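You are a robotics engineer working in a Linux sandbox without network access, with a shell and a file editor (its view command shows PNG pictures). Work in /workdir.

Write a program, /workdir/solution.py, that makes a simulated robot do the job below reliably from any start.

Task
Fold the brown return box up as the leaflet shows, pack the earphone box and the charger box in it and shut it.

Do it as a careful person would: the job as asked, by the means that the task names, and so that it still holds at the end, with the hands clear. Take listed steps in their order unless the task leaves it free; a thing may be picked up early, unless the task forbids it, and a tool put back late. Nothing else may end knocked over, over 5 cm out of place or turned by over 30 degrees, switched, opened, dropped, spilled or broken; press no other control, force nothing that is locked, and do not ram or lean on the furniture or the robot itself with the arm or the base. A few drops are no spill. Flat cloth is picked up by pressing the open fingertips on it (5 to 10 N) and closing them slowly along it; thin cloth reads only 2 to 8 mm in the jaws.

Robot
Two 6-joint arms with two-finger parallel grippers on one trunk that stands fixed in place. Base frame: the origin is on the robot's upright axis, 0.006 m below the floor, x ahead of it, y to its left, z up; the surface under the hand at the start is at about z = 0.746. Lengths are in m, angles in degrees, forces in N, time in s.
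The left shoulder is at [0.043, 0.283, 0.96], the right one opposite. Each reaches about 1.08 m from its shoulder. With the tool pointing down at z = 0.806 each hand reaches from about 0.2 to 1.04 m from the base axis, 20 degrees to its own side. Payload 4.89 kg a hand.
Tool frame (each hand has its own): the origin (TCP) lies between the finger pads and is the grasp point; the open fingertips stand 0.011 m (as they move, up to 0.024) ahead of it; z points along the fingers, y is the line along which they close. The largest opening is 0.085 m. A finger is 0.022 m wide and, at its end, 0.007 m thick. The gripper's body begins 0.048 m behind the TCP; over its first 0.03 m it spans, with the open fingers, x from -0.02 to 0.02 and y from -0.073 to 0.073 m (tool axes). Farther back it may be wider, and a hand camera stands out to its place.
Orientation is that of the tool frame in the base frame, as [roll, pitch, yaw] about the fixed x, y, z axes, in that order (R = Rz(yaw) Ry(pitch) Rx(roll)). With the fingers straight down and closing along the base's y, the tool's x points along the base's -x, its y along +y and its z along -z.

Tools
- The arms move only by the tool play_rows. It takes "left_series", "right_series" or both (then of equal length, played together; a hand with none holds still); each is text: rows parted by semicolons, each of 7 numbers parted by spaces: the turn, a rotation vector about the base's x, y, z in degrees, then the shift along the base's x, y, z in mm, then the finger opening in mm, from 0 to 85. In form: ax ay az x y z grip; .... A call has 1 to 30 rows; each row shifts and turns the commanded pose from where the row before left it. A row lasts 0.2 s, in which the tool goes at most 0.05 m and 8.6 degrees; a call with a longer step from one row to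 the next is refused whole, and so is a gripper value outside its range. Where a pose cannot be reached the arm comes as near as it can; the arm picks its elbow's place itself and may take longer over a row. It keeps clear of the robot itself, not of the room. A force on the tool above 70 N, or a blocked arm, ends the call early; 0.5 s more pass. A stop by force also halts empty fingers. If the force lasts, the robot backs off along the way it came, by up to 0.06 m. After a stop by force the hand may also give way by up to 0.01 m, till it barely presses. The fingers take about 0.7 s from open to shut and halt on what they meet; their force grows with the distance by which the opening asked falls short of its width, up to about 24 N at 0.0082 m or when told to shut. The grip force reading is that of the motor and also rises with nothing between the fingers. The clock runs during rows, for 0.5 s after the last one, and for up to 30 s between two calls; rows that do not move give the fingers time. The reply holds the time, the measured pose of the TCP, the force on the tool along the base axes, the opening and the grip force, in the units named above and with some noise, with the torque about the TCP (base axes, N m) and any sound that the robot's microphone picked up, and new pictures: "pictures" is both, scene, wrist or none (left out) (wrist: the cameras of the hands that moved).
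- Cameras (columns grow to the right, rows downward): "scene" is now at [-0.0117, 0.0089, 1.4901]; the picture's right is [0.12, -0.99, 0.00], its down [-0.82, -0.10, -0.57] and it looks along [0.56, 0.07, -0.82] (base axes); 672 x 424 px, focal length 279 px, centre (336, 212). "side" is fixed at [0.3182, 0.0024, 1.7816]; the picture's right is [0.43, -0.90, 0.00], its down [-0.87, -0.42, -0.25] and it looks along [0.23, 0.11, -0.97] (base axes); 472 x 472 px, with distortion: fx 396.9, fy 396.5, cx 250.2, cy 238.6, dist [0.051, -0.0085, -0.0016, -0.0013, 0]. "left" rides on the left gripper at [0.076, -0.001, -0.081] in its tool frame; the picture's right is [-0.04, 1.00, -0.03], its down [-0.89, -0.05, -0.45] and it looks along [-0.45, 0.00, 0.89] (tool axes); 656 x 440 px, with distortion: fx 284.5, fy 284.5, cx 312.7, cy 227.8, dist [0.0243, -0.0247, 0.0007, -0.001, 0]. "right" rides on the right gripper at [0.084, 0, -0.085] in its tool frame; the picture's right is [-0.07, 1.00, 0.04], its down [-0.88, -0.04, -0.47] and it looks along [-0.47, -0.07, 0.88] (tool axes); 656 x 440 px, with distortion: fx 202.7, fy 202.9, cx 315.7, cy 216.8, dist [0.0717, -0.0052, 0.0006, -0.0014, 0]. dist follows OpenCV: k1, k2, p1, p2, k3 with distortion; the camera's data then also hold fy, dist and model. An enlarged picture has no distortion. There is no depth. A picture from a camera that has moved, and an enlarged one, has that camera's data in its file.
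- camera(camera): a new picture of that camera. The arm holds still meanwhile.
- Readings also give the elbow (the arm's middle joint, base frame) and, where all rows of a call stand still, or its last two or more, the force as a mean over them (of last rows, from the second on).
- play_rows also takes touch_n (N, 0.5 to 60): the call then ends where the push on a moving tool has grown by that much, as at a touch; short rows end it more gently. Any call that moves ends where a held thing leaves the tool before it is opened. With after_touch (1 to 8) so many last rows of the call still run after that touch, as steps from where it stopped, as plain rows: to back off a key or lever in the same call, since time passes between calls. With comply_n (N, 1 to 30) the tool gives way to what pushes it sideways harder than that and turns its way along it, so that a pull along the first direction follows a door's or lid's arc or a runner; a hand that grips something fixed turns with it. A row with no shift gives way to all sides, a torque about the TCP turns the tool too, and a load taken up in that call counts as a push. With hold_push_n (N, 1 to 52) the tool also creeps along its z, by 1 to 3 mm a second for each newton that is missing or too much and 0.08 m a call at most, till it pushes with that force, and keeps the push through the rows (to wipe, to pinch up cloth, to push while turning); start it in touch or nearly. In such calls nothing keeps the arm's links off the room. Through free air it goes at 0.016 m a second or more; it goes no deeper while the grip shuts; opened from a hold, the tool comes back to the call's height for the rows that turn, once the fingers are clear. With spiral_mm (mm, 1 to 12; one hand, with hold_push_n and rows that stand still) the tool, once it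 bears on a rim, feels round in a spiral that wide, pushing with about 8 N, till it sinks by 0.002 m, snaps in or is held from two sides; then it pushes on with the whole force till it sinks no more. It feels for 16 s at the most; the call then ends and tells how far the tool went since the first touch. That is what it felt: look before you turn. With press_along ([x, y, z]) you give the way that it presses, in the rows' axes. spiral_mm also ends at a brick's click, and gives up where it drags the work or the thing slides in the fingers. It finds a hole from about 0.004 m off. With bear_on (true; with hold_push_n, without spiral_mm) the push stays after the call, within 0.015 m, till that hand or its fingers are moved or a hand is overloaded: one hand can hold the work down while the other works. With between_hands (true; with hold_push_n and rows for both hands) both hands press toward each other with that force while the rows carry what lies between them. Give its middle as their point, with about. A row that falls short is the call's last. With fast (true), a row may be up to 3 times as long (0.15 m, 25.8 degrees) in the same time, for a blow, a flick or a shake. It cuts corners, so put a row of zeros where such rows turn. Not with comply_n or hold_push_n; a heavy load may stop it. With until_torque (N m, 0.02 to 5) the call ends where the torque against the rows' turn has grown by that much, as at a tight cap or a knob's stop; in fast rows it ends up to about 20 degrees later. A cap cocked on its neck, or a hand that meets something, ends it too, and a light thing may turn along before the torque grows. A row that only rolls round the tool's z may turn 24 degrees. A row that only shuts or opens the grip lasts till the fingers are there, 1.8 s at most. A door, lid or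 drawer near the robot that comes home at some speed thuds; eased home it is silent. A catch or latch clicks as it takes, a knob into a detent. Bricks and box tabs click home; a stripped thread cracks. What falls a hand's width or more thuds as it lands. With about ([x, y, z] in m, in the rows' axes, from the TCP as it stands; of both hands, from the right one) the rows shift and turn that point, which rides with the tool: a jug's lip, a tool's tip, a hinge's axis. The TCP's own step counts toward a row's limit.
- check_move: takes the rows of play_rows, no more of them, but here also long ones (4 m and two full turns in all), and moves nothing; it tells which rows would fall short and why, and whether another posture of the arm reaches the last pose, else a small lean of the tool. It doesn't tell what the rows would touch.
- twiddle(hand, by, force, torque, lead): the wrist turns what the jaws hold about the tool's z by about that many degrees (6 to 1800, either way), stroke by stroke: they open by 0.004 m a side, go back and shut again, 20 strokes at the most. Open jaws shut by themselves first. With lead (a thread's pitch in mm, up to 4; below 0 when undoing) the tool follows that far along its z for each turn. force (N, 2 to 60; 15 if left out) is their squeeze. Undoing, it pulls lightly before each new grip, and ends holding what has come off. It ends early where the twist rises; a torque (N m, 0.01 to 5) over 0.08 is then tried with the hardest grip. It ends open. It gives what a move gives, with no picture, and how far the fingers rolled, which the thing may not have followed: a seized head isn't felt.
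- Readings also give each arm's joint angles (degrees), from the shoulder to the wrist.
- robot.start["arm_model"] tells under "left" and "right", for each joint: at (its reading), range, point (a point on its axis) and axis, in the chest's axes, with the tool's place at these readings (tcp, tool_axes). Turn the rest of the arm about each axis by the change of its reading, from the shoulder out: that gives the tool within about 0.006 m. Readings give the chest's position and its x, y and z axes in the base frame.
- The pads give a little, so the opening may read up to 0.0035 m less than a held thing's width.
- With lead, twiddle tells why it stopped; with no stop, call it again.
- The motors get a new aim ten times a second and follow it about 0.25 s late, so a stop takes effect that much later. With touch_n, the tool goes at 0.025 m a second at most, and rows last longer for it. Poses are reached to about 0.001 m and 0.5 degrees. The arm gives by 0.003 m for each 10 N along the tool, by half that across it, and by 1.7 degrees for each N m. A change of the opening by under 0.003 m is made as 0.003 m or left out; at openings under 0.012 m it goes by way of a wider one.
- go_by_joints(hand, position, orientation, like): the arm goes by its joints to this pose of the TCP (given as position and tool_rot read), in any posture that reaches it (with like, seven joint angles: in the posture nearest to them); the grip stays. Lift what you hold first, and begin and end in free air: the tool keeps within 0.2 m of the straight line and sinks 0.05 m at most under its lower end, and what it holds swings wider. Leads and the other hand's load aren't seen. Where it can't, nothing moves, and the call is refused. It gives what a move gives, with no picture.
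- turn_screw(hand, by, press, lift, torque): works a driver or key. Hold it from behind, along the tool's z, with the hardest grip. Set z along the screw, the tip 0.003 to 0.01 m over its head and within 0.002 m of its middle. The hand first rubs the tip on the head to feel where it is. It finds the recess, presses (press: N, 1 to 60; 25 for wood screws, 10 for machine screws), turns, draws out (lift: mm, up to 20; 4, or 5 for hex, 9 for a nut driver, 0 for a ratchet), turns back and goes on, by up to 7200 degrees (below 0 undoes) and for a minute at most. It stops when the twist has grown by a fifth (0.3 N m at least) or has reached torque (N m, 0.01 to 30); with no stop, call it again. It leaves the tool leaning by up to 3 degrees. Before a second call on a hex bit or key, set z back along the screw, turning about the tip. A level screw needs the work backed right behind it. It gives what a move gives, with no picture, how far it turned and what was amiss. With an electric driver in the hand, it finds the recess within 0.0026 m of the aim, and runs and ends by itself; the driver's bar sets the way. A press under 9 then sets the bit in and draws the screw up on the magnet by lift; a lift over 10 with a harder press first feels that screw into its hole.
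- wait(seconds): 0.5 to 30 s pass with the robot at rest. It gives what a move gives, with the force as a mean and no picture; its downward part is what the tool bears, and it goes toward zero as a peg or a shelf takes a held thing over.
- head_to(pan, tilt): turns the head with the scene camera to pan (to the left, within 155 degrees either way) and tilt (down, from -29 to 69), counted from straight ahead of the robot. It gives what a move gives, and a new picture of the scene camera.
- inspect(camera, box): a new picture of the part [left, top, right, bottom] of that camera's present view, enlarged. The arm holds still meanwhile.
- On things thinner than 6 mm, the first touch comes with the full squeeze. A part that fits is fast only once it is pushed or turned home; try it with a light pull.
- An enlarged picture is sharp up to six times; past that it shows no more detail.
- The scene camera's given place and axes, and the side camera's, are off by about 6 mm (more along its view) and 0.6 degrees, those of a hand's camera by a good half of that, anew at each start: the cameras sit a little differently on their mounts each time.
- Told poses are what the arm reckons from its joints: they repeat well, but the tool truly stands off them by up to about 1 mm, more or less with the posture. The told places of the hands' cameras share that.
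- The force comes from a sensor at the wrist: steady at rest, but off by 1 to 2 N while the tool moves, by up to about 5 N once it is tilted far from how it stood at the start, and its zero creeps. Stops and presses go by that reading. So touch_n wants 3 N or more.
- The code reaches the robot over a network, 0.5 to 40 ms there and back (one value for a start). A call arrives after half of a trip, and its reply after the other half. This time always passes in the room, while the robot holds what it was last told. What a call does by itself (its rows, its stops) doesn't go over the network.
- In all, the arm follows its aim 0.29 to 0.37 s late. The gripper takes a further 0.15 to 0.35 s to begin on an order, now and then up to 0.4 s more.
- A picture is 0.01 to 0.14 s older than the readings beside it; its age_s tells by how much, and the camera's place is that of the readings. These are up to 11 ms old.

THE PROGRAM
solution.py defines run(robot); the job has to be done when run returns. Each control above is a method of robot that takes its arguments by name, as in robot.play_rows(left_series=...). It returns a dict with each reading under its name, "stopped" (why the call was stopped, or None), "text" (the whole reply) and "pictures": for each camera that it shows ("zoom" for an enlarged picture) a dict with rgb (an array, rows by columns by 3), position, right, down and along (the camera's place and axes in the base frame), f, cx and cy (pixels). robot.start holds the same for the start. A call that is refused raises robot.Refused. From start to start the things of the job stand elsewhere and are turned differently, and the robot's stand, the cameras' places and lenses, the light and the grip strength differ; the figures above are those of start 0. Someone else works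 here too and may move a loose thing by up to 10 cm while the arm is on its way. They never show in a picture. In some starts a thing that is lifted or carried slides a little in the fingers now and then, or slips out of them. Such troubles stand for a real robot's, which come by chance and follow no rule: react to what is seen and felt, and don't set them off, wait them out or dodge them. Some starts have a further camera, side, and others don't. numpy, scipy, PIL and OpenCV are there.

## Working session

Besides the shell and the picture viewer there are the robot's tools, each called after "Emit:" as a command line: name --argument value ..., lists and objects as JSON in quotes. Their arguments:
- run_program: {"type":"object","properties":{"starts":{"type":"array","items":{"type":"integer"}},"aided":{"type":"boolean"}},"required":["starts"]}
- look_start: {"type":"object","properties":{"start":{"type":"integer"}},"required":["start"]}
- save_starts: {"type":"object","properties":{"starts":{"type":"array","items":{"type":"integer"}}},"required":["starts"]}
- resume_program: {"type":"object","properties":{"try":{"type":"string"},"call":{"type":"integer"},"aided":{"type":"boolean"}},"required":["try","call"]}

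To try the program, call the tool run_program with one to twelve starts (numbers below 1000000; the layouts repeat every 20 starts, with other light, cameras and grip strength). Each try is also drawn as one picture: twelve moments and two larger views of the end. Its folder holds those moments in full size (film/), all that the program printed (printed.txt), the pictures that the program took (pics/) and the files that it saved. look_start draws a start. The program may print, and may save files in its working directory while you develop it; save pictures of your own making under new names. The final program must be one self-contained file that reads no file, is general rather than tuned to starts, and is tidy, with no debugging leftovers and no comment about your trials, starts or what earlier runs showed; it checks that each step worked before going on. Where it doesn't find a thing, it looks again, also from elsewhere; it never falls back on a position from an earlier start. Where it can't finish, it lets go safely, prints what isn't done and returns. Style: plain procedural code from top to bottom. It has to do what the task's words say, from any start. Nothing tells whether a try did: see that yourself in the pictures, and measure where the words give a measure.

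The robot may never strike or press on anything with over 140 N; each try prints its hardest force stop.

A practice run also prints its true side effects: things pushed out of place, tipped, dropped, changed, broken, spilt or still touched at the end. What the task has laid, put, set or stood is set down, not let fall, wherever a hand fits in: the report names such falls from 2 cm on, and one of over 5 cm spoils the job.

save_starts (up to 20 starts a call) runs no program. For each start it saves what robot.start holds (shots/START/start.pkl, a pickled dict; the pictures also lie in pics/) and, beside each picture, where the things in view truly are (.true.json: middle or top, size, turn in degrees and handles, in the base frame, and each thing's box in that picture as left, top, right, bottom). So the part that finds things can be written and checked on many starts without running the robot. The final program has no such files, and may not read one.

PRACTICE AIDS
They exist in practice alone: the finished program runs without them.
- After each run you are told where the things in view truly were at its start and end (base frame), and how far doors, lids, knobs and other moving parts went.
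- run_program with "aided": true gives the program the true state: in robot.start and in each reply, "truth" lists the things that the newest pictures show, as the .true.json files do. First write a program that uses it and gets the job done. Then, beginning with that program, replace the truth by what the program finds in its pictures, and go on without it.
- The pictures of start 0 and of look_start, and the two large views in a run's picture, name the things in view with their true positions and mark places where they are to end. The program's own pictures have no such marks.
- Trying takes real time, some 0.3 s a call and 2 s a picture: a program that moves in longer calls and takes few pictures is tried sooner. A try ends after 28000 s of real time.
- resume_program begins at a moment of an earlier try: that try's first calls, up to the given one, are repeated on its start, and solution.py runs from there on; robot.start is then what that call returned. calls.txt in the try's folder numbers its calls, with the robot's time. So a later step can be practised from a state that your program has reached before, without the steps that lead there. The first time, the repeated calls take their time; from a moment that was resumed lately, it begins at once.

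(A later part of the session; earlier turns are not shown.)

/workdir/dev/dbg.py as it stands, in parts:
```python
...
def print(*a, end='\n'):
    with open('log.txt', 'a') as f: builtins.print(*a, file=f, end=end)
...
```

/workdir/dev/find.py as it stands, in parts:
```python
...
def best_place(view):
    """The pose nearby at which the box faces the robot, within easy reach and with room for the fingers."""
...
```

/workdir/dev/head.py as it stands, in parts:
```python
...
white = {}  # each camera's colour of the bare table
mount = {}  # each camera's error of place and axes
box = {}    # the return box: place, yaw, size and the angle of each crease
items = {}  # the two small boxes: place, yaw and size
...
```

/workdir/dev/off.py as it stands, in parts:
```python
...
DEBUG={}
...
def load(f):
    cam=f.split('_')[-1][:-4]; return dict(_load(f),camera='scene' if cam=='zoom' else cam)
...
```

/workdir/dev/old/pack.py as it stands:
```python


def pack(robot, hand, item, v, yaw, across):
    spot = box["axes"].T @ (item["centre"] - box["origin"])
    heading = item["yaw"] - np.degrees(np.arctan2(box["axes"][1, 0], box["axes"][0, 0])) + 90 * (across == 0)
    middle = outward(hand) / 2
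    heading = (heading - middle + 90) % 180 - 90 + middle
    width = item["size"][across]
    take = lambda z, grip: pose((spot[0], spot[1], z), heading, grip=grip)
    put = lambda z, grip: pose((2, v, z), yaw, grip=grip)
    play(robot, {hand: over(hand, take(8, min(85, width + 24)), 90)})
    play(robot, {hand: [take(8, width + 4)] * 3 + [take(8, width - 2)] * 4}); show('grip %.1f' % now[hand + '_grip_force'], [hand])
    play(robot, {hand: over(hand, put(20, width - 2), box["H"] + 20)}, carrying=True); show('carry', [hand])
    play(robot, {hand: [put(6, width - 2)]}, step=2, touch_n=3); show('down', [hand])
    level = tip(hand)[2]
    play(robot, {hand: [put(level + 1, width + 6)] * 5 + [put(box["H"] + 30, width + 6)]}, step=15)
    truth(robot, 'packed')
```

```bash
cd /workdir && cat dev/fold.py dev/lid.py dev/pack.py
```

```text
# ---------------------------------------------------------------- folding the tray

def press(robot, hand, point, lean, push):
    """Pin the box with shut fingertips; the push stays until that hand is moved again."""
    if not touch_down(robot, hand, pose(point - 3 * UP, OUTWARD[hand], lean), 36) or tip(hand)[2] > point[2] + 13:
        raise Trouble("the box is not under the fingertips")
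    back = (aim[hand][0] - (0.07 * push, 0, 0),) + aim[hand][1:]  # a pressing arm bends forward
    play(robot, {hand: [aim[hand]] + [back] * 5}, step=0.7, hold_push_n=push, bear_on=True, press_along=DOWN)


def hold(robot, hand, u, v):
    """Pin the box at a place, with the other hand out of the way, and see where it has come to lie."""
    stand_back(robot, [OTHER[hand]])
    press(robot, hand, (u, v, 0), (0, 26 * SIDE[hand]), 30)
    view = locate(robot)
    if force(hand)[2] < 15 or np.linalg.norm(tip(hand)[:2] - (u, v)) > 10:
        raise Trouble("the box has moved away")
    return view


def follow(holder):
    """The pinned box goes along with the fingertips that pin it."""
    shift = measured(holder)[0] - now["hands then"][holder]
    now["hands then"][holder] += shift
    box.update(x=box["x"] + shift[0], y=box["y"] + shift[1])


def beside(hand, hinge, out, reach, z, lean=(0, 0)):
    """The shut hand, flat side first, at a reach out from a crease."""
    return pose((*np.add(hinge, np.multiply(out, reach)), z), OUTWARD[hand] if out[0] else 0, lean)


def lift_edge(robot, hand, hinge, out, length, squeeze=13, angle=64):
    """Raise a flat panel: bear on its cut edge toward the crease and lead it up round an arc."""
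    place = lambda radius, z: beside(hand, hinge, out, radius + 6, z)
    on_table = touch_down(robot, hand, place(length + 7, -4), 30)
    floor = tip(hand)[2] - 0.9 if on_table else -0.3
    if floor > 1:
        raise Trouble("something lies in the fingers' way")
    radius = length - 1
    for _ in range(6):
        play(robot, {hand: [place(radius, floor)] * 3}, step=3, loaded=True)
        missing = squeeze - force(hand)[:2] @ out
        if missing < 1.5:
            break
        radius -= min(3, missing / 3.2)
    show('squeeze %.1f floor %.1f' % (radius - length, floor), [hand])  #DBG
    play(robot, {hand: [place(radius * cos(a), floor + radius * sin(a)) for a in np.linspace(0, angle, 24)]}, loaded=True)
    show('arc', [hand])  #DBG
    raised = np.linalg.norm(force(hand)) > 4
    play(robot, {hand: [place(radius * cos(angle), length + 12)]}, step=5, loaded=True)
    follow(OTHER[hand])
    if not raised:
        raise Trouble("the edge has slipped off the fingertip")


def crease(robot, hand, hinge, out, length, angle, lean=20):
    """Get behind a raised panel and bend it far over, since it springs back by about half."""
    place = lambda reach, z: beside(hand, hinge, out, reach, z, np.multiply(out, lean))
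    radius = length - 12

    def behind(a):
        off = CARD / 2 + 6 * abs(sin(a + lean))
        return place(radius * cos(a) + off * sin(a), CARD / 2 + radius * sin(a) - off * cos(a))

    play(robot, {hand: over(hand, place(length + 18, 9), max(tip(hand)[2], length + 12))}, step=25)
    play(robot, {hand: [behind(a) for a in np.linspace(30, angle, 16)] + [behind(angle)] * 6}, step=8)
    play(robot, {hand: [behind(a) for a in np.linspace(angle, 60, 10)] + [place(length + 10, length + 10)]}, step=10, loaded=True)


def fold_panel(robot, hand, name, hinge, out, length, angle, rest, lean=20):
    """Fold one free panel up while the other hand pins the box, and see that it stays near its rest angle."""
    try:
        if box.get(name, 0) < 20:
            lift_edge(robot, hand, hinge, out, length)
        crease(robot, hand, hinge, out, length, angle, lean)
        box.update(rest)
    finally:
        stand_back(robot)
        read_crease(locate(robot), name)
    if box[name] < rest[name] - 22:
        raise Trouble(f"the {name} does not stay up")


def fold_sides(robot):
    W, H = box["W"], box["H"]
    room = lambda hand, u: min(35, gap_to_items(to_base((u, SIDE[hand] * (W / 2 + H + 20), 0)))) - abs(u) / 20
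    while any(box.get(hand + " side", 0) < 66 for hand in HANDS):
        make_room(robot)
        spots = [(hand, u) for hand in HANDS if box.get(hand + " side", 0) < 66 for u in range(-45, 46, 15)]
        hand, u = max(spots, key=lambda spot: room(*spot))
        s = SIDE[hand]
        hold(robot, OTHER[hand], u, -s * (W / 2 - 60))
        rest = {hand + " side": 88, hand + " front ear": -38, hand + " back ear": -38}
        fold_panel(robot, hand, hand + " side", (u, s * W / 2), (0, s), H, 169, rest)


def sweep_ear(robot, hand, end):
    s = SIDE[hand]
    hinge = np.array([end * (box["D"] / 2 - 3.3), s * (box["W"] / 2 + 2)])

    def behind(a, z=27, clear=0):
        off = CARD / 2 + 11 * abs(cos(a)) + 6 * abs(sin(a)) + clear
        spot = hinge + 42 * np.array([end * cos(a), -s * sin(a)]) + off * np.array([end * sin(a), s * cos(a)])
        return pose((*spot, z), OUTWARD[hand], (0, 12 * s))

    play(robot, {hand: over(hand, behind(-70, clear=4), 85)})
    play(robot, {hand: [behind(a) for a in range(-70, 161, 10)] + [behind(160)] * 6}, step=10)
    play(robot, {hand: [behind(145), behind(130), behind(115), behind(115, z=85)]}, step=10)


def fold_ears(robot):
    W, H = box["W"], box["H"]
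    for hand, s in SIDE.items():
        ears = {f"{hand} back ear": 1, f"{hand} front ear": -1}
        if all(box[name] > 65 for name in ears) and box[hand + " side"] > 78:
            continue
        hold(robot, OTHER[hand], 0, -s * (W / 2 - 60))
        for name, end in ears.items():
            if box[name] <= 65:
                sweep_ear(robot, hand, end)
                box[name] = 85
        nudge = lambda v: pose((0, s * (W / 2 + v), H - 12), 0, (0, 20 * s))
        play(robot, {hand: over(hand, nudge(32), 85)})
        play(robot, {hand: [nudge(7), nudge(7), nudge(22)]}, step=5)
        stand_back(robot)
        view = locate(robot)
        if min([read_crease(view, name, (-40, 0, 40)) for name in ears]) <= 65:
            raise Trouble(f"an ear of the {hand} side still stands out")


def at_front(hand, depth, z, lean, grip=0):
    """The hand with its inner fingertip at a depth behind the front crease, leaning toward the robot."""
    middle = (depth - grip / 2 * cos(lean) - box["D"] / 2, 30 * SIDE[hand], z - grip / 2 * sin(lean))
    return pose(middle, OUTWARD[hand], (-lean, 0), grip)


def bend_front(robot, hand):
    """Stand the front wall up by its raised inner wall and break both creases of the wall top."""
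    H = box["H"]

    def swing(radius, first, last):
        return [at_front(hand, -radius * cos(a) - 7, max(9, radius * sin(a)), 30) for a in np.linspace(first, last, 14)]

    play(robot, {hand: over(hand, at_front(hand, -2 * H - 20, 9, 25), max(tip(hand)[2], H + 12))}, step=25)
    play(robot, {hand: swing(H + 32, 8, 75) + swing(H + 32, 75, 25)[::2] + swing(H + 30, 25, 92)}, step=12)
    down = [(12, H + 28, 30), (23, H + 15, 22), (27, H + 2, 15), (27, H - 10, 8), (26, H - 21, 0)]
    play(robot, {hand: [at_front(hand, *point) for point in down for _ in range(3)]}, step=5, swing=4, loaded=True)
    show('bent'); truth(robot)  #DBG
    away = [(26, H + 2, 10), (25, H + 20, 20), (0, H + 40, 30), (-60, H + 45, 40)]
    play(robot, {hand: [at_front(hand, *point) for point in away]}, step=12, loaded=True)
    truth(robot, 'released')  #DBG


def roll_front(robot, hand):
    """With one open finger stand the front wall up, and with the other roll the inner wall down inside it."""
    H = box["H"]

    def straddle(depth, z):
        return at_front(hand, depth + 85 * cos(46), z + 85 * sin(46), 46, 85)

    def jaws(a):
        radius = np.interp(a, (140, 155), (H - 15, H - 6))
        depth = 4.5 + radius * sin(a) - CARD / 2 * cos(a)
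        z = H + 4.5 + radius * cos(a) + CARD / 2 * sin(a)
        lean = np.interp(a, (50, 65, 90, 130, 160), (48, 43, 30, 15, 0))
        return at_front(hand, depth, max(z, 14), lean, (depth + 1.5) / cos(lean))

    play(robot, {hand: over(hand, straddle(-100, 80), 110) + [straddle(-100, 80)] * 3}, step=25)
    upright = [straddle((9 - H) * cos(a) - 1, (H - 9) * sin(a)) for a in range(40, 91, 5)]
    play(robot, {hand: [straddle(-45, 22)] + upright}, step=10)
    show('upright'); truth(robot)  #DBG
    play(robot, {hand: [between(aim[hand], jaws(50), k) for k in (0.2, 0.4, 0.6, 0.8, 1, 1, 1)]}, loaded=True)
    stages = (50, 80, 100, 120, 140, 155, 175)
    for first, last in zip(stages, stages[1:]):
        play(robot, {hand: [jaws(a) for a in range(first + 5, last + 1, 5)] + [jaws(last)] * 3}, step=6, loaded=True)
    show('rolled'); truth(robot)  #DBG


def lock_front(robot, hand):
    """Guide the inner wall between the jaws while the other hand presses its tabs into their slots."""
    D, H = box["D"], box["H"]
    other = OTHER[hand]
    s = SIDE[other]
    top = lambda z: pose((8.5 - D / 2, s * (box["W"] / 2 - 40), z), OUTWARD[other], (0, 26 * s))
    gap = lambda grip: at_front(hand, 3.2 + grip / 2, 14, 0, grip)
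    clicks = now["clicks"]
    play(robot, {hand: [gap(0)] * 4}, loaded=True)
    play(robot, {other: over(other, top(H + 20), H + 40)})
    play(robot, {other: [top(H)]}, step=2, touch_n=4)
    for push in (28, 34, 40):
        if now["clicks"] < clicks + 2:
            play(robot, {other: [aim[other]] * 5}, hold_push_n=push, press_along=DOWN, bear_on=True)
        for grip in (14, 10.7, 0, 14):
            if now["clicks"] < clicks + 2:
                play(robot, {hand: [gap(grip)] * 4}, loaded=True)
                print('  lock', push, grip)  #DBG
    if now["clicks"] > clicks:
        play(robot, {hand: [gap(22)] * 2}, loaded=True)
        play(robot, {other: [aim[other]] * 6}, hold_push_n=38, press_along=DOWN, loaded=True)
        play(robot, {hand: [gap(30)] * 3 + [shifted(gap(30), UP * (H + 20))], other: [top(H + 40)]})
    else:
        play(robot, {other: [top(H + 50)]})
        play(robot, {hand: [gap(85)] * 4 + [at_front(hand, 40, H + 35, 30, 85), at_front(hand, -40, H + 80, 46, 85)]}, step=10)


def fold_front(robot):
    D, H = box["D"], box["H"]
    shape = lambda *angles: dict(zip(("front wall", "wall top", "inner wall"), angles))
    make_room(robot)
    hold(robot, "right", D / 2 - 22, 18)
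    try:
        if box.get("inner wall", 0) < 15:
            lift_edge(robot, "left", (-D / 2 - H - 6.5, 0), (-1, 0), span("inner wall"), 14, 62)
        if box.get("front wall", 0) < 25:
            bend_front(robot, "left")
        follow("right")
        roll_front(robot, "left")
        lock_front(robot, "left")
        box.update(shape(90, 90, 90))
    finally:
        stand_back(robot)
        read_shape(locate(robot), [shape(90, 90, 90), shape(50, 50, 50), shape(35, 30, 30), shape(0, 0, 30), shape(0, 0, 0)])
    if box["front wall"] < 90:
        raise Trouble("the inner wall's tabs do not hold")


# ---------------------------------------------------------------- folding the back wall and the lid

def hold_lid(robot, hand):
    hold(robot, hand, box["D"] / 2 + box["H"] + 75, 25 * SIDE[hand])


def on_tray(reach, height, tilt):
    """A point of the tray, at a reach from the back crease, when the tray is tipped about that crease."""
    return np.array([box["D"] / 2 - reach * cos(tilt) + height * sin(tilt), 0, CARD / 2 + reach * sin(tilt) + height * cos(tilt)])


def fold_back(robot):
    """Fold the back crease square by tipping the tray up on it, and set the tray down again."""
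    D, H = box["D"], box["H"]

    def front(tilt, gap):
        lean = np.interp(tilt, (30, 90), (25, 5))
        return pose(on_tray(D + CARD / 2 + gap, 14, tilt) - (6 * cos(lean), 0, 6 * sin(lean)), OUTWARD["right"], (-lean, 0))

    def top(tilt):
        return pose(on_tray(D - 3.2, H + CARD / 2, tilt) + (6 * min(1, tilt / 30), -30, 3), OUTWARD["right"], (0, -15))

    hold_lid(robot, "left")
    play(robot, {"right": over("right", front(0, 12)) + [front(0, 4)]})
    play(robot, {"right": [front(0, -3)] * 3}, step=2)
    play(robot, {"right": [front(tilt, -3) for tilt in range(0, 91, 3)] + [front(90, -3)] * 3}, step=12, loaded=True)
    show('tipped'); truth(robot)  #DBG
    play(robot, {"right": [front(tilt, -3) for tilt in range(90, 44, -3)] + [front(45, 25)]}, step=12, loaded=True)
    stand_back(robot, ["right"])
    box["base"] = 42
    if read_crease(locate(robot), "base") < 20:
        box["base"] = 0
        raise Trouble("the back crease has not folded")
    play(robot, {"right": over("right", top(62), 190)})
    play(robot, {"right": [top(tilt) for tilt in (*range(60, -1, -4), 0, 0, 0, 0, 3, 6, 9, 12, 16, 20)]}, step=12)
    truth(robot, 'lowered')  #DBG
    play(robot, {"left": [at_height(aim["left"], 45)]}, step=5)
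    stand_back(robot)
    box.update({"base": 0, "back wall": 5})
    locate(robot)


def fold_lid(robot):
    W, D, H = box["W"], box["D"], box["H"]
    for hand, s in SIDE.items():
        if box.get(hand + " wing", 0) < 73:
            hold_lid(robot, OTHER[hand])
            hinge = (D / 2 + H + 0.6 * (D - 10), s * (W / 2 - 4.4))
            fold_panel(robot, hand, hand + " wing", hinge, (0, s), span("wing"), 180, {hand + " wing": 95})
    hold_lid(robot, "left")
    fold_panel(robot, "right", "flap", (1.5 * D + H - 10, -40), (1, 0), span("flap"), 108, {"flap": 56}, 0)


# ---------------------------------------------------------------- shutting the lid

def on_cover(hand, angles, along, v, lean, gap=0):
    """The shut hand on the outside of the last of back wall, lid and flap whose angles are given."""
    angles = np.cumsum(angles)
    lengths = np.append([box["H"], box["D"] - 10][:len(angles) - 1], along)
    point = (box["D"] / 2 + lengths @ cos(angles), v * SIDE[hand], CARD / 2 + lengths @ sin(angles))
    normal = (sin(angles[-1]), 0, -cos(angles[-1]))
    return touching(point, normal, OUTWARD[hand], (lean[0], lean[1] * SIDE[hand]), CARD / 2 + gap)


def about_back_crease(start, angle):
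    hinge = to_base((box["D"] / 2, 0, CARD / 2))
    swing = turn(turn(UP, box["yaw"])[:, 1], -angle)
    return hinge + swing @ (start[0] - hinge), swing @ start[1], start[2]


def peg(back, lid, gap=0):
    """The right hand reaching in from its side behind the lid, near the lid's far edge."""
    lean = np.interp(back + lid, (75, 125), (50, 22))
    knuckle = (27 * cos(lean) + 6) * max(0, cos(back + lid))
    return on_cover("right", (back, lid), box["D"] - 28 - 17 * sin(min(90, back + lid)), box["W"] / 2 - 25, (0, lean), gap + knuckle)


def raise_lid(robot):
    """Lift the lid by its left wing, get the right hand behind it and sweep it up over the box."""
    W, D, H = box["W"], box["D"], box["H"]

    def wing(grip):
        rotation = pose((0, 0, 0), 0, (0, -6))[1] @ turn((0, 1, 0), 18)
        return to_base((D / 2 + H + 0.6 * (D - 10), W / 2 - 5.6, 24)) - rotation[:, 2] * tip_ahead(grip), rotation, grip

    play(robot, {"left": over("left", wing(36), 120) + [wing(0)] * 6})
    play(robot, {"left": [about_back_crease(wing(0), a) for a in range(0, 37, 4)]}, step=12)
    show('lifted', ['left']); truth(robot)  #DBG
    play(robot, {"right": over("right", shifted(peg(24, 0), (0, -60, 0)), 170) + [peg(24, 0), peg(34, 0)]})
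    free = about_back_crease(wing(30), 36)
    play(robot, {"left": [free] * 5 + [(free[0] - 45 * free[1][:, 2],) + free[1:]]})
    box["back wall"] = 35
    locate(robot)
    press(robot, "left", (7 - D / 2, 30, H), (-45, 0), 20)
    truth(robot, 'pinned')  #DBG
    play(robot, {"right": [peg(back, 0) for back in range(35, 91, 5)]}, step=15)
    show('back'); truth(robot)  #DBG
    play(robot, {"right": [peg(92, lid) for lid in range(0, 56, 5)]}, step=15)
    show('lid'); truth(robot)  #DBG


def tuck_flap(robot):
    """Bend the flap in behind the front wall with the left hand and press the lid home with the right."""
    H = box["H"]
    flap = lambda lid, bend, lean, gap=0: on_cover("left", (90, lid, bend), 26, 20, (-lean, 8), gap)
    rear = lambda z, gap: on_cover("right", (90,), z, -20, (0, 26), gap)
    sync("left")
    play(robot, {"left": [shifted(aim["left"], (-8, 0, 12)), shifted(aim["left"], (-55, 0, 18)), shifted(flap(65, 58, 15), (-45, 0, 20))]})
    play(robot, {"right": [peg(92, 60), peg(92, 65), peg(92, 65)]}, step=8)
    truth(robot, '65')  #DBG
    play(robot, {"left": [flap(65, 58, 15, 25), flap(65, 64, 15)]}, step=8)
    truth(robot, 'took')  #DBG
    play(robot, {"right": [peg(92, 65, 25), rear(H + 50, 25), rear(H - 22, 25)]})
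    truth(robot, 'alone')  #DBG
    play(robot, {"right": [rear(H - 22, 0)]}, step=5)
    truth(robot, 'stop')  #DBG
    play(robot, {"left": [flap(66, 80, 25), flap(66, 95, 32), flap(66, 112, 35)]}, step=3, swing=3, loaded=True)
    show('flap'); truth(robot)  #DBG
    play(robot, {"left": [flap(lid, 112, 35) for lid in (70, 73, 76)]}, step=3, loaded=True)
    show('in'); truth(robot)  #DBG
    play(robot, {"right": [rear(H - 22, 10), rear(H + 40, 10), peg(92, 76, 30)]})
    play(robot, {"right": [peg(92, 77)]}, step=5)
    play(robot, {"left": [flap(76, 112, 35, 10), shifted(flap(76, 112, 35, 10), (-40, 0, 30))]})
    truth(robot, 'on lid')  #DBG
    play(robot, {"right": [peg(92, 82), peg(90, 87), peg(90, 90, -1)] + [peg(90, 90, -1)] * 5}, step=3, loaded=True)
    show('down', ['right']); truth(robot)  #DBG
    play(robot, {"right": [peg(90, 90, 60)]}, step=8)


def shut_lid(robot):
    raise_lid(robot)
    tuck_flap(robot)
    stand_back(robot)
    box.update({"back wall": 90, "lid": 90, "flap": 90})
    locate(robot)


# ---------------------------------------------------------------- packing

def is_packed(item):
    """Whether a small box lies inside, clear of where the lid's wings and flap come down."""
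    u, v, _ = to_box(label(item)[0]).T
    return abs(v).max() < box["W"] / 2 - 10.5 and u.min() > 19 - box["D"] / 2 and u.max() < box["D"] / 2 - 14


def set_down(robot, hand, goal, grip):
    """Lower what is held until it stands; returns whether it came as low as it should."""
    play(robot, {hand: [shifted(goal, -4 * UP)]}, step=3, touch_n=3, carrying=True)
    show('down', [hand])  #DBG
    if (measured(hand)[0] - goal[0])[2] > 12:
        return False
    loose = shifted(aim[hand], UP)[:2] + (grip + 9,)
    play(robot, {hand: [loose] * 5 + [at_height(loose, box["H"] + 30)]}, step=15)
    return True


def pack(robot, name):
    """The earphone box goes in on the left, held by its ends; the charger box on the right, held by its sides."""
    W, H = box["W"], box["H"]
    spare = W - sum(item["width"] for item in items.values())
    margin = np.clip((spare - 27) / 2, 14.5, 22)
    stand_back(robot)
    locate(robot)
    item = find_item(robot, name)
    hand = "left" if to_box(to_base((0, 0, 0), item))[1] > 0 else "right"
    if name == "earphone box":
        across, turned, yaw, v = "length", 0, OUTWARD[hand], W / 2 - margin - item["width"] / 2
    else:
        across, turned, yaw, v = "width", 90, 0, spare - margin - min(20, margin + 1) + item["width"] / 2 - W / 2

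    def take(z, grip):
        u, v, floor = to_box(to_base((0, 0, 0), item))
        heading = (item["yaw"] + turned - box["yaw"] - yaw * 0.6 + 90) % 180 - 90 + yaw * 0.6
        return pose((u, v, floor + z), heading, grip=min(grip, 85))

    play(robot, {hand: over(hand, take(H + 40, 85), H + 40)})
    item = find_item(robot, name)
    inside = abs(to_box(to_base((0, 0, 0), item))[:2]).max() < W / 2
    if touch_down(robot, hand, take(6, item[across] + (8 if inside else 22)), 60 if inside else 22):
        raise Trouble(f"the fingers do not get round the {name}")
    play(robot, {hand: [take(6, item[across] + 4)] * 3})
    for grip in item[across] - np.array([2, 5.1]):
        play(robot, {hand: [take(6, grip)] * 4})
        show('grip %.1f: %.1f N' % (grip, now[hand + '_grip_force']), [hand])  #DBG
        if now[hand + "_grip_force"] > 3:
            break
    else:
        play(robot, {hand: [take(6, item[across] + 8)] * 4})
        raise Trouble(f"the {name} is not between the fingers")
    start, goal = take(6, grip), pose((4, v, CARD + 6), yaw, grip=grip)
    away = np.linalg.norm((goal[0] - start[0])[:2])
    near = between(start, goal, max(0, 1 - (W / 2 + 90) / away) * (abs(tip(hand)[0]) < box["D"] / 2 + H))
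    path = [at_height(start, 22), at_height(near, 22), at_height(near, H + 24), at_height(goal, H + 24)]
    if play(robot, {hand: path}, step=20, carrying=True):
        raise Trouble(f"the {name} has slipped out of the fingers")
    if not set_down(robot, hand, goal, grip):
        play(robot, {hand: path[::-1]}, step=20, carrying=True)
        set_down(robot, hand, start, grip)
        raise Trouble(f"the {name} does not go down into the box")
    x, y, z = to_base((4, v, CARD))
    item.update(x=x, y=y, z=z)
    stand_back(robot)
    locate(robot)
    if not is_packed(find_item(robot, name)):
        raise Trouble(f"the {name} does not lie well inside")
```

```bash
cd /workdir && cat dev/off.py dev/o3.py dev/lg.sh dev/log.sh dev/mk.sh dev/sheet.py dev/sub.py; ls runs/037_start17 runs/037_start17/pics | head -120
```

```text
import sys,json,pickle,glob,time; sys.path.insert(0,'/workdir/dev')
from ortho import load as _load
for _f in ('head','motion','see','find'): exec(open(f'/workdir/dev/{_f}.py').read())
DEBUG={}
np.set_printoptions(suppress=True, precision=1, linewidth=200)
def load(f):
    cam=f.split('_')[-1][:-4]; return dict(_load(f),camera='scene' if cam=='zoom' else cam)
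def setup(d):
    for cam in ('scene','left','right'):
        px=load(f'{d}/pics/000_{cam}.png')['rgb'].reshape(-1,3); m=px.min(1); white[cam]=np.median(px[m>=np.percentile(m,70)],0); mount[cam]=np.zeros(6)
def draw(view,solids,tone=None):
    im=cv2.resize(view['rgb'][:,:,::-1],None,fx=2,fy=2,interpolation=cv2.INTER_CUBIC)
    for s in solids: cv2.polylines(im,[cv2.convexHull(np.int32((project(view,s)*2+.5)*16))],True,(255,0,255),1,cv2.LINE_AA,4)
    if tone:
        for p in edges(view,solids,tone,4)[2]: cv2.circle(im,tuple(np.int32((p*2+.5)*16)),20,(0,255,255),-1,cv2.LINE_AA,4)
    return im
def r1(d): return {k:round(float(v),1) for k,v in d.items()}
exec(open('/workdir/dev/off.py').read())
I=[]
for s in range(20):
    d=f'shots/{s}'; setup(d); v=load(d+'/pics/000_scene.png')
    T={t['name']:t for t in json.load(open(d+'/pics/000_scene.true.json'))['things']}; z=T['brown return box']['foot_top_z'][0]*1000
    box.clear(); box.update(x=560,y=0,z=z,yaw=0,W=174,D=145,H=53,ear=58)
    sc,st=search(v,box,lambda q:[(carton(q),1)],brownness,400,range(-180,180,5),4)
    sp,st=refine([v],st,carton,brownness,dict(x=30,y=30,yaw=10,W=20,D=20,H=8,ear=8),(12,8,4,4)); box.update(st)
    txt='%d %.2f %.2f'%(s,sc,sp)
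    for n,w,l,dr,tone in (('earphone box',55,63,earphone_drawing,brightness),('charger box',46,78,charger_drawing,greenness)):
        sc,it=search(v,dict(x=560,y=0,z=z,yaw=0,width=w,length=l,height=18),dr,tone,520,range(-180,180,10),2); items[n]=it
        txt+=' | %.2f %.0f %.0f %.0f'%(sc,it['x']-T[n]['centre'][0]*1000,it['y']-T[n]['centre'][1]*1000,(it['yaw']-T[n]['yaw']+180)%360-180)
    print(txt,end=' '); t=time.time(); g=best_place(v) or box
    free,col=DEBUG['free']; im=np.uint8(np.clip(col[:,:,::-1]*170,0,255)); im[~free]=im[~free]//2+np.uint8([0,0,120]); im=im.copy()
    for so in carton(g): cv2.polylines(im,[cv2.convexHull(np.int32((so[:,1::-1]-(-600,100))*4))],True,(255,0,0),1,cv2.LINE_AA,4)
    im=im[::-1,::-1].copy(); cv2.putText(im,str(s),(3,14),0,.5,(0,255,255)); I.append(im)
print(time.time()-t)
cv2.imwrite('tmp/s.png',np.vstack([np.hstack(I[k:k+5]) for k in range(0,20,5)]))
# usage: lg.sh NNN_startS [from-pattern] [to-pattern]
cd /workdir; sed -n "/${2:-.}/,/${3:-ZZZZ}/p" runs/$1*/log.txt | sed -E 's/ w 0.0//g; s/\[ +/[/g; s/ +\]/]/g; s/  +/ /g; s/locate/loc/; s/support/s/; s/moved/mv/; s/ box / /g; s/\. / /g; s/\.\]/]/g' | cut -c1-${W:-170}
cd /workdir; n=${1:-$(ls runs | tail -1 | cut -c1-3)}; for d in runs/${n}_*; do echo == $d; cut -c1-${2:-200} $d/log.txt; done
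cd /workdir/dev; cat head.py motion.py see.py find.py $(ls fold.py lid.py pack.py 2>/dev/null) begin.py dbg.py t.py > ../solution.py; python3 -m py_compile ../solution.py && date
import sys,glob,cv2,numpy as np
# usage: sheet.py rundir [pattern] [first] [count] [cols]
a=sys.argv; fs=sorted(glob.glob(f'/workdir/runs/{a[1]}*/pics/*{a[2] if len(a)>2 else "zoom"}.png'))
i=int(a[3]) if len(a)>3 else 0; fs=fs[i:][:int(a[4]) if len(a)>4 else 6]; c=int(a[5]) if len(a)>5 else 2
w=672 if c<=2 else 1500//c; I=[]
for f in fs:
    im=cv2.imread(f); im=cv2.resize(im,(int(im.shape[1]*424/im.shape[0]),424)); im=np.pad(im,((0,0),(0,max(0,672-im.shape[1])),(0,0)))[:,:672]
    im=cv2.resize(im,(w,w*424//672),interpolation=cv2.INTER_AREA); cv2.putText(im,f.split('/')[-3][4:]+' '+f.split('/')[-1][:3],(3,14),0,.5,(0,255,255)); I.append(im)
while len(I)%c: I.append(I[0]*0)
cv2.imwrite('/workdir/tmp/s.png',np.vstack([np.hstack(I[k:k+c]) for k in range(0,len(I),c)]))
def sub(f,*pairs):
    f='/workdir/dev/'+f; s=open(f).read()
    for a,b in pairs:
        assert a in s,(f,a); s=s.replace(a,b)
    open(f,'w').write(s)
runs/037_start17:
calls.txt
film
film.png
log.txt
pics
printed.txt
solution.py
step0.pkl
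step1.pkl
step2.pkl
step3.pkl
step4.pkl
step5.pkl
step6.pkl
step7.pkl
step8.pkl

runs/037_start17/pics:
000_left.json
000_left.png
000_right.json
000_right.png
000_scene.json
000_scene.png
000_side.json
000_side.png
004_scene.json
004_scene.png
005_zoom.json
005_zoom.png
011_scene.json
011_scene.png
012_zoom.json
012_zoom.png
015_left.json
015_left.png
018_left.json
018_left.png
020_left.json
020_left.png
024_right.json
024_right.png
027_right.json
027_right.png
029_right.json
029_right.png
032_scene.json
032_scene.png
033_zoom.json
033_zoom.png
034_side.json
034_side.png
035_zoom.json
035_zoom.png
036_zoom.json
036_zoom.png
037_zoom.json
037_zoom.png
038_zoom.json
038_zoom.png
039_zoom.json
039_zoom.png
040_zoom.json
040_zoom.png
041_zoom.json
041_zoom.png
042_zoom.json
042_zoom.png
043_zoom.json
043_zoom.png
044_zoom.json
044_zoom.png
045_zoom.json
045_zoom.png
051_zoom.json
051_zoom.png
071_zoom.json
071_zoom.png
072_zoom.json
072_zoom.png
073_zoom.json
073_zoom.png
074_zoom.json
074_zoom.png
075_zoom.json
075_zoom.png
082_zoom.json
082_zoom.png
083_zoom.json
083_zoom.png
084_zoom.json
084_zoom.png
085_zoom.json
085_zoom.png
091_zoom.json
091_zoom.png
096_zoom.json
096_zoom.png
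113_zoom.json
113_zoom.png
114_side.json
114_side.png
119_zoom.json
119_zoom.png
133_zoom.json
133_zoom.png
138_zoom.json
138_zoom.png
151_zoom.json
151_zoom.png
152_side.json
152_side.png
154_zoom.json
154_zoom.png
155_zoom.json
155_zoom.png
156_zoom.json
156_zoom.png
157_zoom.json
```

```bash
cd /workdir && grep -v "find " runs/037_start17/log.txt | cut -c1-230 | head -120
```

```text
survey 0.97 x=505.5 y=-68.0 z=750.2 yaw=-34.4 W=188.0 D=145.9 H=50.5 ear over H=13.5 inner wall over H=-1.8 wing over H=-8.9 flap over H=-7.7 [-5.7  8.8  3.6  0.3  0.1 -0.4] [ 3.2  0.8  0.1 -0.2 -0.1  0.3] [ 2.7 -1.4 -4.5  0.2  0.
=> T [ 0.9 -0.6 -0.5] 0 0  | est 
  T END [ 0.9 -0.6 -0.5] 0 0 
SAVED step0 t=57.4
  locate 25 0.98 support 0.96 moved [-0.1 -0.2] 0.0 => T [ 1.  -0.4 -0.5] 0 0  | est 
  locate 25 0.85 support 0.80 moved [-0.   0.1] 0.0 => T [ 0.5  0.3 -0.5] 0 0  | est 
squeeze -7.0 floor -1.6 t=86 | l [  0.7 148.7  -0.6] err [0.9 4.9 1. ] F [ 1.2 12.4  0. ] w 0.0
arc t=91 | l [  0.8 123.2  42. ] err [1.  3.8 4.5] F [-2.4 11.3  9.9] w 0.0
  locate 25 0.98 support 0.98 moved [ 0.3 -0.8] -0.3 => T [ 0.8 -0.2 -0.5] -0 0 lfe=-34 | est ls=83
  shape {'left side': np.float64(83.09202947070634)} [    0 -3265 -3609 -3840 -3809 -3683 -3213 -2524 -1556  -433  -228 -1829]
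  locate 25 0.98 support 0.97 moved [-0.1  0.1] 0.0 => T [ 0.9 -0.3 -0.5] -0 0  | est ls=83
room: cost 1709 at 504 -69 -35 -> 2 at 470 -30 -4
slid t=124 | l [ 8.6 93.6 18.8] err [-1.5 -1.   0.8] F [-0.1 -1.  -0.3] w 2.7
  locate 25 0.98 support 0.98 moved [-2.1 -0.3] -0.1 => T [ 0.2  0.1 -0.5] 0 0 lbe=-34 ls=83 | est ls=82
room: cost 1050 at 468 -30 -4 -> 2 at 460 -10 4
slid t=137 | l [10.9 94.8 18.1] err [0.8 0.3 0.1] F [-0.  -0.7 -0.6] w 2.7
  locate 25 0.98 support 0.98 moved [-0.9  1.1] -0.1 => T [-0.   0.  -0.5] 0 0  | est ls=82
  locate 25 0.92 support 0.82 moved [ 0.2 -0. ] -0.0 => T [-0.2  0.  -0.5] 0 0  | est ls=83
squeeze -4.3 floor -1.8 t=164 | r [  -0.1 -149.7   -0.8] err [-0.  -3.2  1. ] F [ -0.2 -12.    4. ] w 0.0
arc t=169 | r [   0.1 -122.3   43.3] err [ 0.1 -1.8  3.6] F [-1.2 -9.8 10.8] w 0.0
  locate 25 0.98 support 0.99 moved [0.2 0.9] 0.3 => T [ 0.5 -0.3 -0.5] -0 0 rbe=-36 rfe=-36 rs=84 | est ls=83 rs=84
  shape {'right side': np.float64(84.13642672454814)} [    0 -5312 -5562 -5502 -5293 -4846 -4128 -3119 -1895  -443  -275 -1806]
  T END [ 0.5 -0.3 -0.5] -0 0 lbe=-34 lfe=-34 ls=83 rbe=-36 rfe=-36 rs=84
SAVED step1 t=190.7
  locate 25 0.93 support 0.85 moved [0.2 0. ] 0.0 => T [ 0.4 -0.3 -0.5] -0 0  | est ls=83 rs=84
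  locate 25 0.98 support 0.99 moved [-0.3 -0.2] -0.0 => T [-0.4 -0.1 -0.5] -0 0 lbe=87 lfe=83 | est ls=83 rs=84
  shape {'left back ear': np.float64(85.244582281974)} [    0 -1075  -371  -160]
  shape {'left front ear': np.float64(84.23982283244466)} [    0 -1905  -802  -132]
  locate 25 0.92 support 0.89 moved [ 0.1 -0.1] -0.0 => T [ 0.6 -0.1 -0.5] -0 0  | est ls=83 rs=84
  locate 25 0.98 support 1.00 moved [-0.1  0.1] 0.0 => T [-0.3 -0.1 -0.5] -0 0 rbe=86 rfe=83 | est ls=84 rs=85
  shape {'right back ear': np.float64(85.40087489066366)} [   0 -940 -452 -206]
  shape {'right front ear': np.float64(84.29650751511464)} [    0 -2046 -1057  -137]
  T END [-0.3 -0.1 -0.5] -0 0 lbe=87 lfe=83 ls=84 rbe=86 rfe=83 rs=85
SAVED step2 t=294.0
  locate 25 0.99 support 1.00 moved [-0. -0.] 0.0 => T [-0.3 -0.1 -0.5] -0 0  | est ls=83 rs=85
room: cost 8358 at 459 -8 4 -> 45 at 560 -100 -12
slid t=304 | r [ 10.2 -94.1  18. ] err [ 0.2  0.3 -0. ] F [ 0.   0.  -0.2] w 2.7
  locate 25 0.98 support 0.99 moved [-0.8  0.6] 0.1 => T [ 0.8 -0.6 -0.5] -0 0  | est ls=83 rs=85
room: cost 7109 at 559 -99 -12 -> 171 at 420 30 -8
slid t=319 | r [ 11.2 -92.8  18. ] err [ 1.1  1.5 -0. ] F [ 0.8 -0.6  0.1] w 2.7
  locate 25 0.98 support 0.99 moved [-0.1  1.2] -0.1 => T [ 1.  -0.1 -0.5] 0 0  | est ls=83 rs=85
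  locate 25 0.84 support 0.85 moved [0.2 0.3] 0.1 => T [ 0.8 -0.4 -0.5] 0 0  | est ls=84 rs=85
squeeze -7.2 floor -0.3 t=349 | l [-182.4   -0.5   -1.7] err [-4.6 -0.6 -1.4] F [-12.9  -1.1   0.3] w 0.0
arc t=355 | l [-160.    -0.5   39.3] err [-4.2 -0.5  2.9] F [-14.3   2.1  11.6] w 0.0
bent t=373 | l [-42.2  29.4  45.9] err [ 4.4 -0.6 16.4] F [ 2.4  4.5 40.5] w 0.0 | r [54.5 16.7  6.5] err [ 5.3 -0.4 -0.6] F [11.9 -3.3 28.5] w 0.0
  T  [ 6.5 -0.5 -0.5] -1 0 fw=75 iw=111 lfe=92 ls=91 rfe=92 rs=91 wt=11
  T released [ 5.5 -0.7 -0.5] -1 0 fw=38 iw=59 lfe=84 ls=84 rfe=83 rs=85 wt=4
upright t=383 | l [-45.6  30.   73.2] err [-1.1  0.   1.2] F [-5.4 -1.3  1.7] w 85.1 | r [52.3 17.4  6.5] err [ 4.2 -0.4 -0.6] F [ 8.  -3.  29.2] w 0.0
  T  [ 4.5 -0.  -0.5] -1 0 fw=81 lfe=88 rfe=88 rs=83
   STOPPED t=394 stopped in row 6 (left hand): the held thing left the tool; the commanded pose is now the measured one
rolled t=400 | l [-66.6  29.5  13. ] err [ 2.3 -0.4 -1. ] F [ 6.9 -1.6 -0.7] w 12.5 | r [49.1 18.1  6.3] err [ 1.3  0.3 -0.8] F [ 1.1 -2.  31.1] w 0.0
  T  [ 1.4  0.6 -0.5] 0 0 fw=90 iw=123 lfe=90 ls=88 rfe=90 rs=88 wt=50
  lock 28 14
  lock 28 10.7
  lock 28 0
   TEXT t=414 heard: click, click
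  lock 28 14
  locate 25 0.97 support 0.98 moved [-2.5  0.3] 0.1 => T [ 1.  -0.2 -0.5] -0 0 iw=90 wt=89 | est ls=89 rs=90 fw=88 iw=90
  shape {'front wall': 90, 'wall top': 90, 'inner wall': 90} [     0  -2755  -7186 -11301 -11390]
  T END [ 1.  -0.2 -0.5] -0 0 fw=89 iw=90 lbe=86 lfe=90 ls=89 rs=89 wt=89
SAVED step3 t=428.7
  locate 25 0.95 support 0.92 moved [ 0. -0.] -0.0 => T [ 0.9 -0.2 -0.5] -0 0 rbe=86 | est ls=89 rs=90 fw=88 iw=90
tipped t=455 | l [198.9  24.8   6.6] err [ 1.7  0.6 -0.7] F [-3.4  0.5 29. ] w 0.0 | r [ 80.6   0.9 148.9] err [-0.3  0.9  3.9] F [-0.1 -2.5  9.3] w 0.0
  T  [72.6 -0.3 72.5] -0 89 bw=89 lbe=90 rfe=90
  locate 25 0.92 support 0.92 moved [0.7 0.1] -0.1 => T [14.2  0.7 42.5] 0 36 bw=36 lbe=86 | est ls=89 rs=90 fw=82 iw=90
  shape {'base': np.float64(35.244552742610395)} [     0 -14942 -14649 -13265  -4215  -6365 -22748 -33025 -33506 -33506 -34059 -33820]
  T lowered [ 0.2 -0.3  5.5] 0 4 bw=4
  locate 25 0.99 support 0.99 moved [-1.9 -0.1] 0.1 => T [ 1.   0.7 -0.5] -0 0  | est ls=89 rs=90 fw=87 iw=90 bw=6
  T END [ 1.   0.7 -0.5] -0 0 fw=89 iw=90 lbe=86 lfe=90 ls=89 rs=89 wt=89
SAVED step4 t=484.7
  locate 25 0.9 support 0.57 moved [1.5 0.3] 0.0 => T [ 0.7 -0.5  7.5] -0 6 bw=6 rbe=85 rfe=90 | est ls=86 rs=89 fw=90 iw=90 bw=-0
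squeeze -5.8 floor -1.3 t=510 | l [205.4 136.6  -0.5] err [0.4 5.  0.8] F [ 0.3 13.4  0.6] w 0.0
arc t=515 | l [205.6 115.1  35.4] err [0.6 3.7 4.5] F [-3.3 10.8  9.9] w 0.0
  locate 25 0.95 support 1.00 moved [-1.2 -0.5] -0.3 => T [ 0.8 -0.1 -0.5] 0 0  | est ls=89 rs=90 fw=88 iw=90 bw=8 lw=93
  shape {'left wing': np.float64(93.01524333969596)} [    0 -3445 -3522 -3518 -3372 -3127 -2750 -2269 -1676 -1016  -230  -259]
  locate 25 0.88 support 0.55 moved [4.1 0.2] -0.2 => T [-2.3 -0.1 10.5] 0 8 bw=8 llw=93 | est ls=85 rs=90 fw=87 iw=90 bw=-1 lw=91
squeeze -6.0 floor -1.5 t=562 | r [ 205.3 -136.4   -0.8] err [ 0.5 -4.9  0.7] F [ -1.2 -11.8   3.1] w 0.0
arc t=568 | r [ 205.4 -115.7   34.6] err [ 0.6 -4.2  4.1] F [ -1.4 -11.8  11.8] w 0.0
  locate 25 0.95 support 1.00 moved [-3.9  0.3] 0.4 => T [ 1.4  0.4 -0.5] 0 0  | est ls=89 rs=90 fw=88 iw=90 bw=10 lw=94 rw=93
  shape {'right wing': np.float64(93.24570400491709)} [    0 -4373 -4349 -4169 -3886 -3473 -2947 -2319 -1621  -849   -43   -12]
  locate 25 0.87 support 0.70 moved [14.4  0.1] 0.0 => T [-11.8  -0.5  11.5] -0 10 rlw=94 | est ls=84 rs=89 fw=84 iw=90 bw=10 lw=98 rw=93
TROUBLE the box has moved away
  T  [-11.8  -0.5  11.5] -0 10 
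  locate 25 0.87 support 0.68 moved [ 2.  -0.1] 0.0 => T [-13.8  -0.4  13.5] -0 11 bw=11 | est ls=83 rs=89 fw=81 iw=90 bw=13 lw=99 rw=94
squeeze -19.0 floor -1.8 t=634 | r [293.  -41.1  -0.7] err [ 1.  -1.2  1.1] F [ 3.5 -2.1  3. ] w 0.0
arc t=639 | r [281.7 -41.2  24.8] err [ 5.6 -1.4  5.2] F [15.6  1.   6.8] w 0.0
  locate 25 0.98 support 0.99 moved [-16.4   0.1] -0.1 => T [ 1.5  0.3 -0.5] 0 0  | est ls=89 rs=90 fw=86 iw=90 bw=12 lw=94 rw=92 f=52
  shape {'flap': 60} [  -67  -630  -100  -184  -310  -296  -125     0  -547 -1295 -2205 -3232]
  T END [ 1.5  0.3 -0.5] 0 0 fw=89 iw=90 lbe=86 lfe=90 ls=89 rs=89 wt=89
SAVED step5 t=662.6
  locate 25 0.98 support 1.00 moved [0. 0.] -0.0 => T [ 1.5  0.3 -0.5] 0 0  | est ls=89 rs=90 fw=87 iw=90 bw=13 lw=94 rw=92 f=53
grip 56.4: 9.6 N t=674 | l [ 50.8 211.4   5.8] err [-0.4 -0.6 -0.2] F [-0.6  0.  -0.6] w 58.5
down t=684 | l [ 4.3 46.6  8.1] err [0. 0. 0.] F [-0.4 -0.6 -0.2] w 58.5
  locate 25 0.96 support 1.00 moved [-0.   0.1] -0.0 => T [ 1.5  0.2 -0.5] 0 0  | est ls=89 rs=90 fw=88 iw=90 bw=12 lw=94 rw=91 f=51
  T END [ 1.5  0.2 -0.5] 0 0 iw=90 lbe=86 lfe=90 ls=89 rlw=94 rs=89 wt=89
SAVED step6 t=690.8
  locate 25 0.96 support 1.00 moved [ 0.1 -0. ] 0.0 => T [ 1.4  0.2 -0.5] 0 0  | est ls=89 rs=90 fw=88 iw=90 bw=12 lw=94 rw=92 f=50
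grip 40.6: 7.3 N t=702 | r [  16.9 -267.9    5.8] err [ 0.4 -0.1 -0.2] F [ 0.6 -0.1 -0.3] w 42.9
down t=712 | r [  4.1 -20.3   8.9] err [0. 0. 0.] F [0.6 0.1 1.3] w 42.6
  locate 25 0.93 support 1.00 moved [-0.1 -0. ] -0.0 => T [ 1.5  0.2 -0.5] 0 0  | est ls=89 rs=90 fw=87 iw=90 bw=12 lw=94 rw=92 f=50
  T END [ 1.5  0.2 -0.5] 0 0 iw=90 lbe=86 lfe=90 ls=89 rlw=94 rs=89 wt=89
SAVED step7 t=718.0
lifted t=726 | l [166.4  88.9  97.1] err [ 0.2  0.4 -0.1] F [ 0.3 -1.  -1.4] w 3.0
  T  [-1.8  1.8  1.5] 0 1 bw=39 l=2 lf=39 llw=96 rbe=85
  locate 25 0.91 support 0.95 moved [-2.8  1.8] -0.2 => T [ 1.1  0.  -0.5] 0 0 bw=31 llw=93 | est ls=89 rs=90 fw=87 iw=90 bw=33 lw=96 rw=92 f=43
  T pinned [ 1.1  0.  -0.5] 0 0 fw=89 rfe=90
back t=751 | l [-66.8  29.6  54.1] err [ 0.   0.  -2.1] F [-0.9 -0.  19.2] w 0.0 | r [ 87.4 -68.8 152.4] err [ 0.1  0.2 -0.3] F [ 3.5 -4.6  0.8] w 0.0
  T  [1.1 0.  0.5] 0 1 l=8 rbe=89
lid t=754 | l [-66.4  29.7  54.2] err [ 0.3  0.1 -2.2] F [-1.4  1.1 19. ] w 0.0 | r [ -8.  -68.6 114.8] err [0.9 0.4 1.4] F [ 5.9 -0.5  3.1] w 0.0
  T  [ 0.9  1.  -0.5] 0 0 l=55 lf=34
  T 65 [-0.9 -0.3 -0.5] -1 0 bw=90 l=65 lf=32
  T took [ 1.2 -1.  -0.5] -1 0 l=69 lf=42
  T alone [ 1.2 -1.  -0.5] -1 0 bw=88 lbe=90
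  T stop [ 0.2 -1.1 -0.5] -1 0 bw=90 l=68
flap t=768 | l [-60.3  19.8  81.8] err [-0.3 -0.1  0.5] F [-2.  -0.1  0. ] w 0.0 | r [87.2 19.5 29.3] err [-0.2 -0.6 -0.6] F [ 2.9 -0.6  1.5] w 0.0
  T  [-0.8 -1.3 -0.5] -2 0 l=78 lf=40
in t=770 | l [-64.8  20.1  60.7] err [0.2 0.3 3.1] F [-0.5 -0.3  6.9] w 0.0 | r [87.1 19.5 29.4] err [-0.2 -0.6 -0.5] F [ 2.5 -0.4  1.1] w 0.0
  T  [-0.8 -1.3 -0.5] -2 0 l=87 lf=27
  T on lid [-0.8 -1.3 -0.5] -1 0 bw=86 l=82 lf=34
down t=779 | r [-27.4 -68.9  59.7] err [0.6 0.1 3.5] F [-1.  -1.6 10.3] w 0.0
```

```bash
cd /workdir && cat > dev/o5.py <<'E'
exec(open('/workdir/dev/off.py').read())
I=[]
for d,step,pics in (('runs/037_start17','step2',range(154,162)),('runs/037_start8','step2',range(150,175))):
    S=pickle.load(open(f'{d}/{step}.pkl','rb')); box.clear(); box.update(S['box']); items.update(S['items']); white.update(S['white']); mount.update(S['mount'])
    fs=[f for p in pics for f in glob.glob(f'{d}/pics/{p:03d}_zoom.png')]
    f=[f for f in fs if load(f)['f']<520][0]; v=load(f); print(f,v['f'],v['rgb'].shape)
    best_place(v)
    free,col=DEBUG['free']; im=np.uint8(np.clip(col[:,:,::-1]*170,0,255)); im0=im.copy(); im[~free]=im[~free]//2+np.uint8([0,0,120])
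    I.append(cv2.resize(np.hstack([im0[::-1,::-1],im[::-1,::-1]]),None,fx=2,fy=2,interpolation=cv2.INTER_NEAREST))
cv2.imwrite('tmp/s.png',np.vstack(I))
E
python3 dev/o5.py
```

```text
Traceback (most recent call last):
  File "/workdir/dev/o5.py", line 6, in <module>
    f=[f for f in fs if load(f)['f']<520][0]; v=load(f); print(f,v['f'],v['rgb'].shape)
      ~~~~~~~~~~~~~~~~~~~~~~~~~~~~~~~~~~~^^^
IndexError: list index out of range
```

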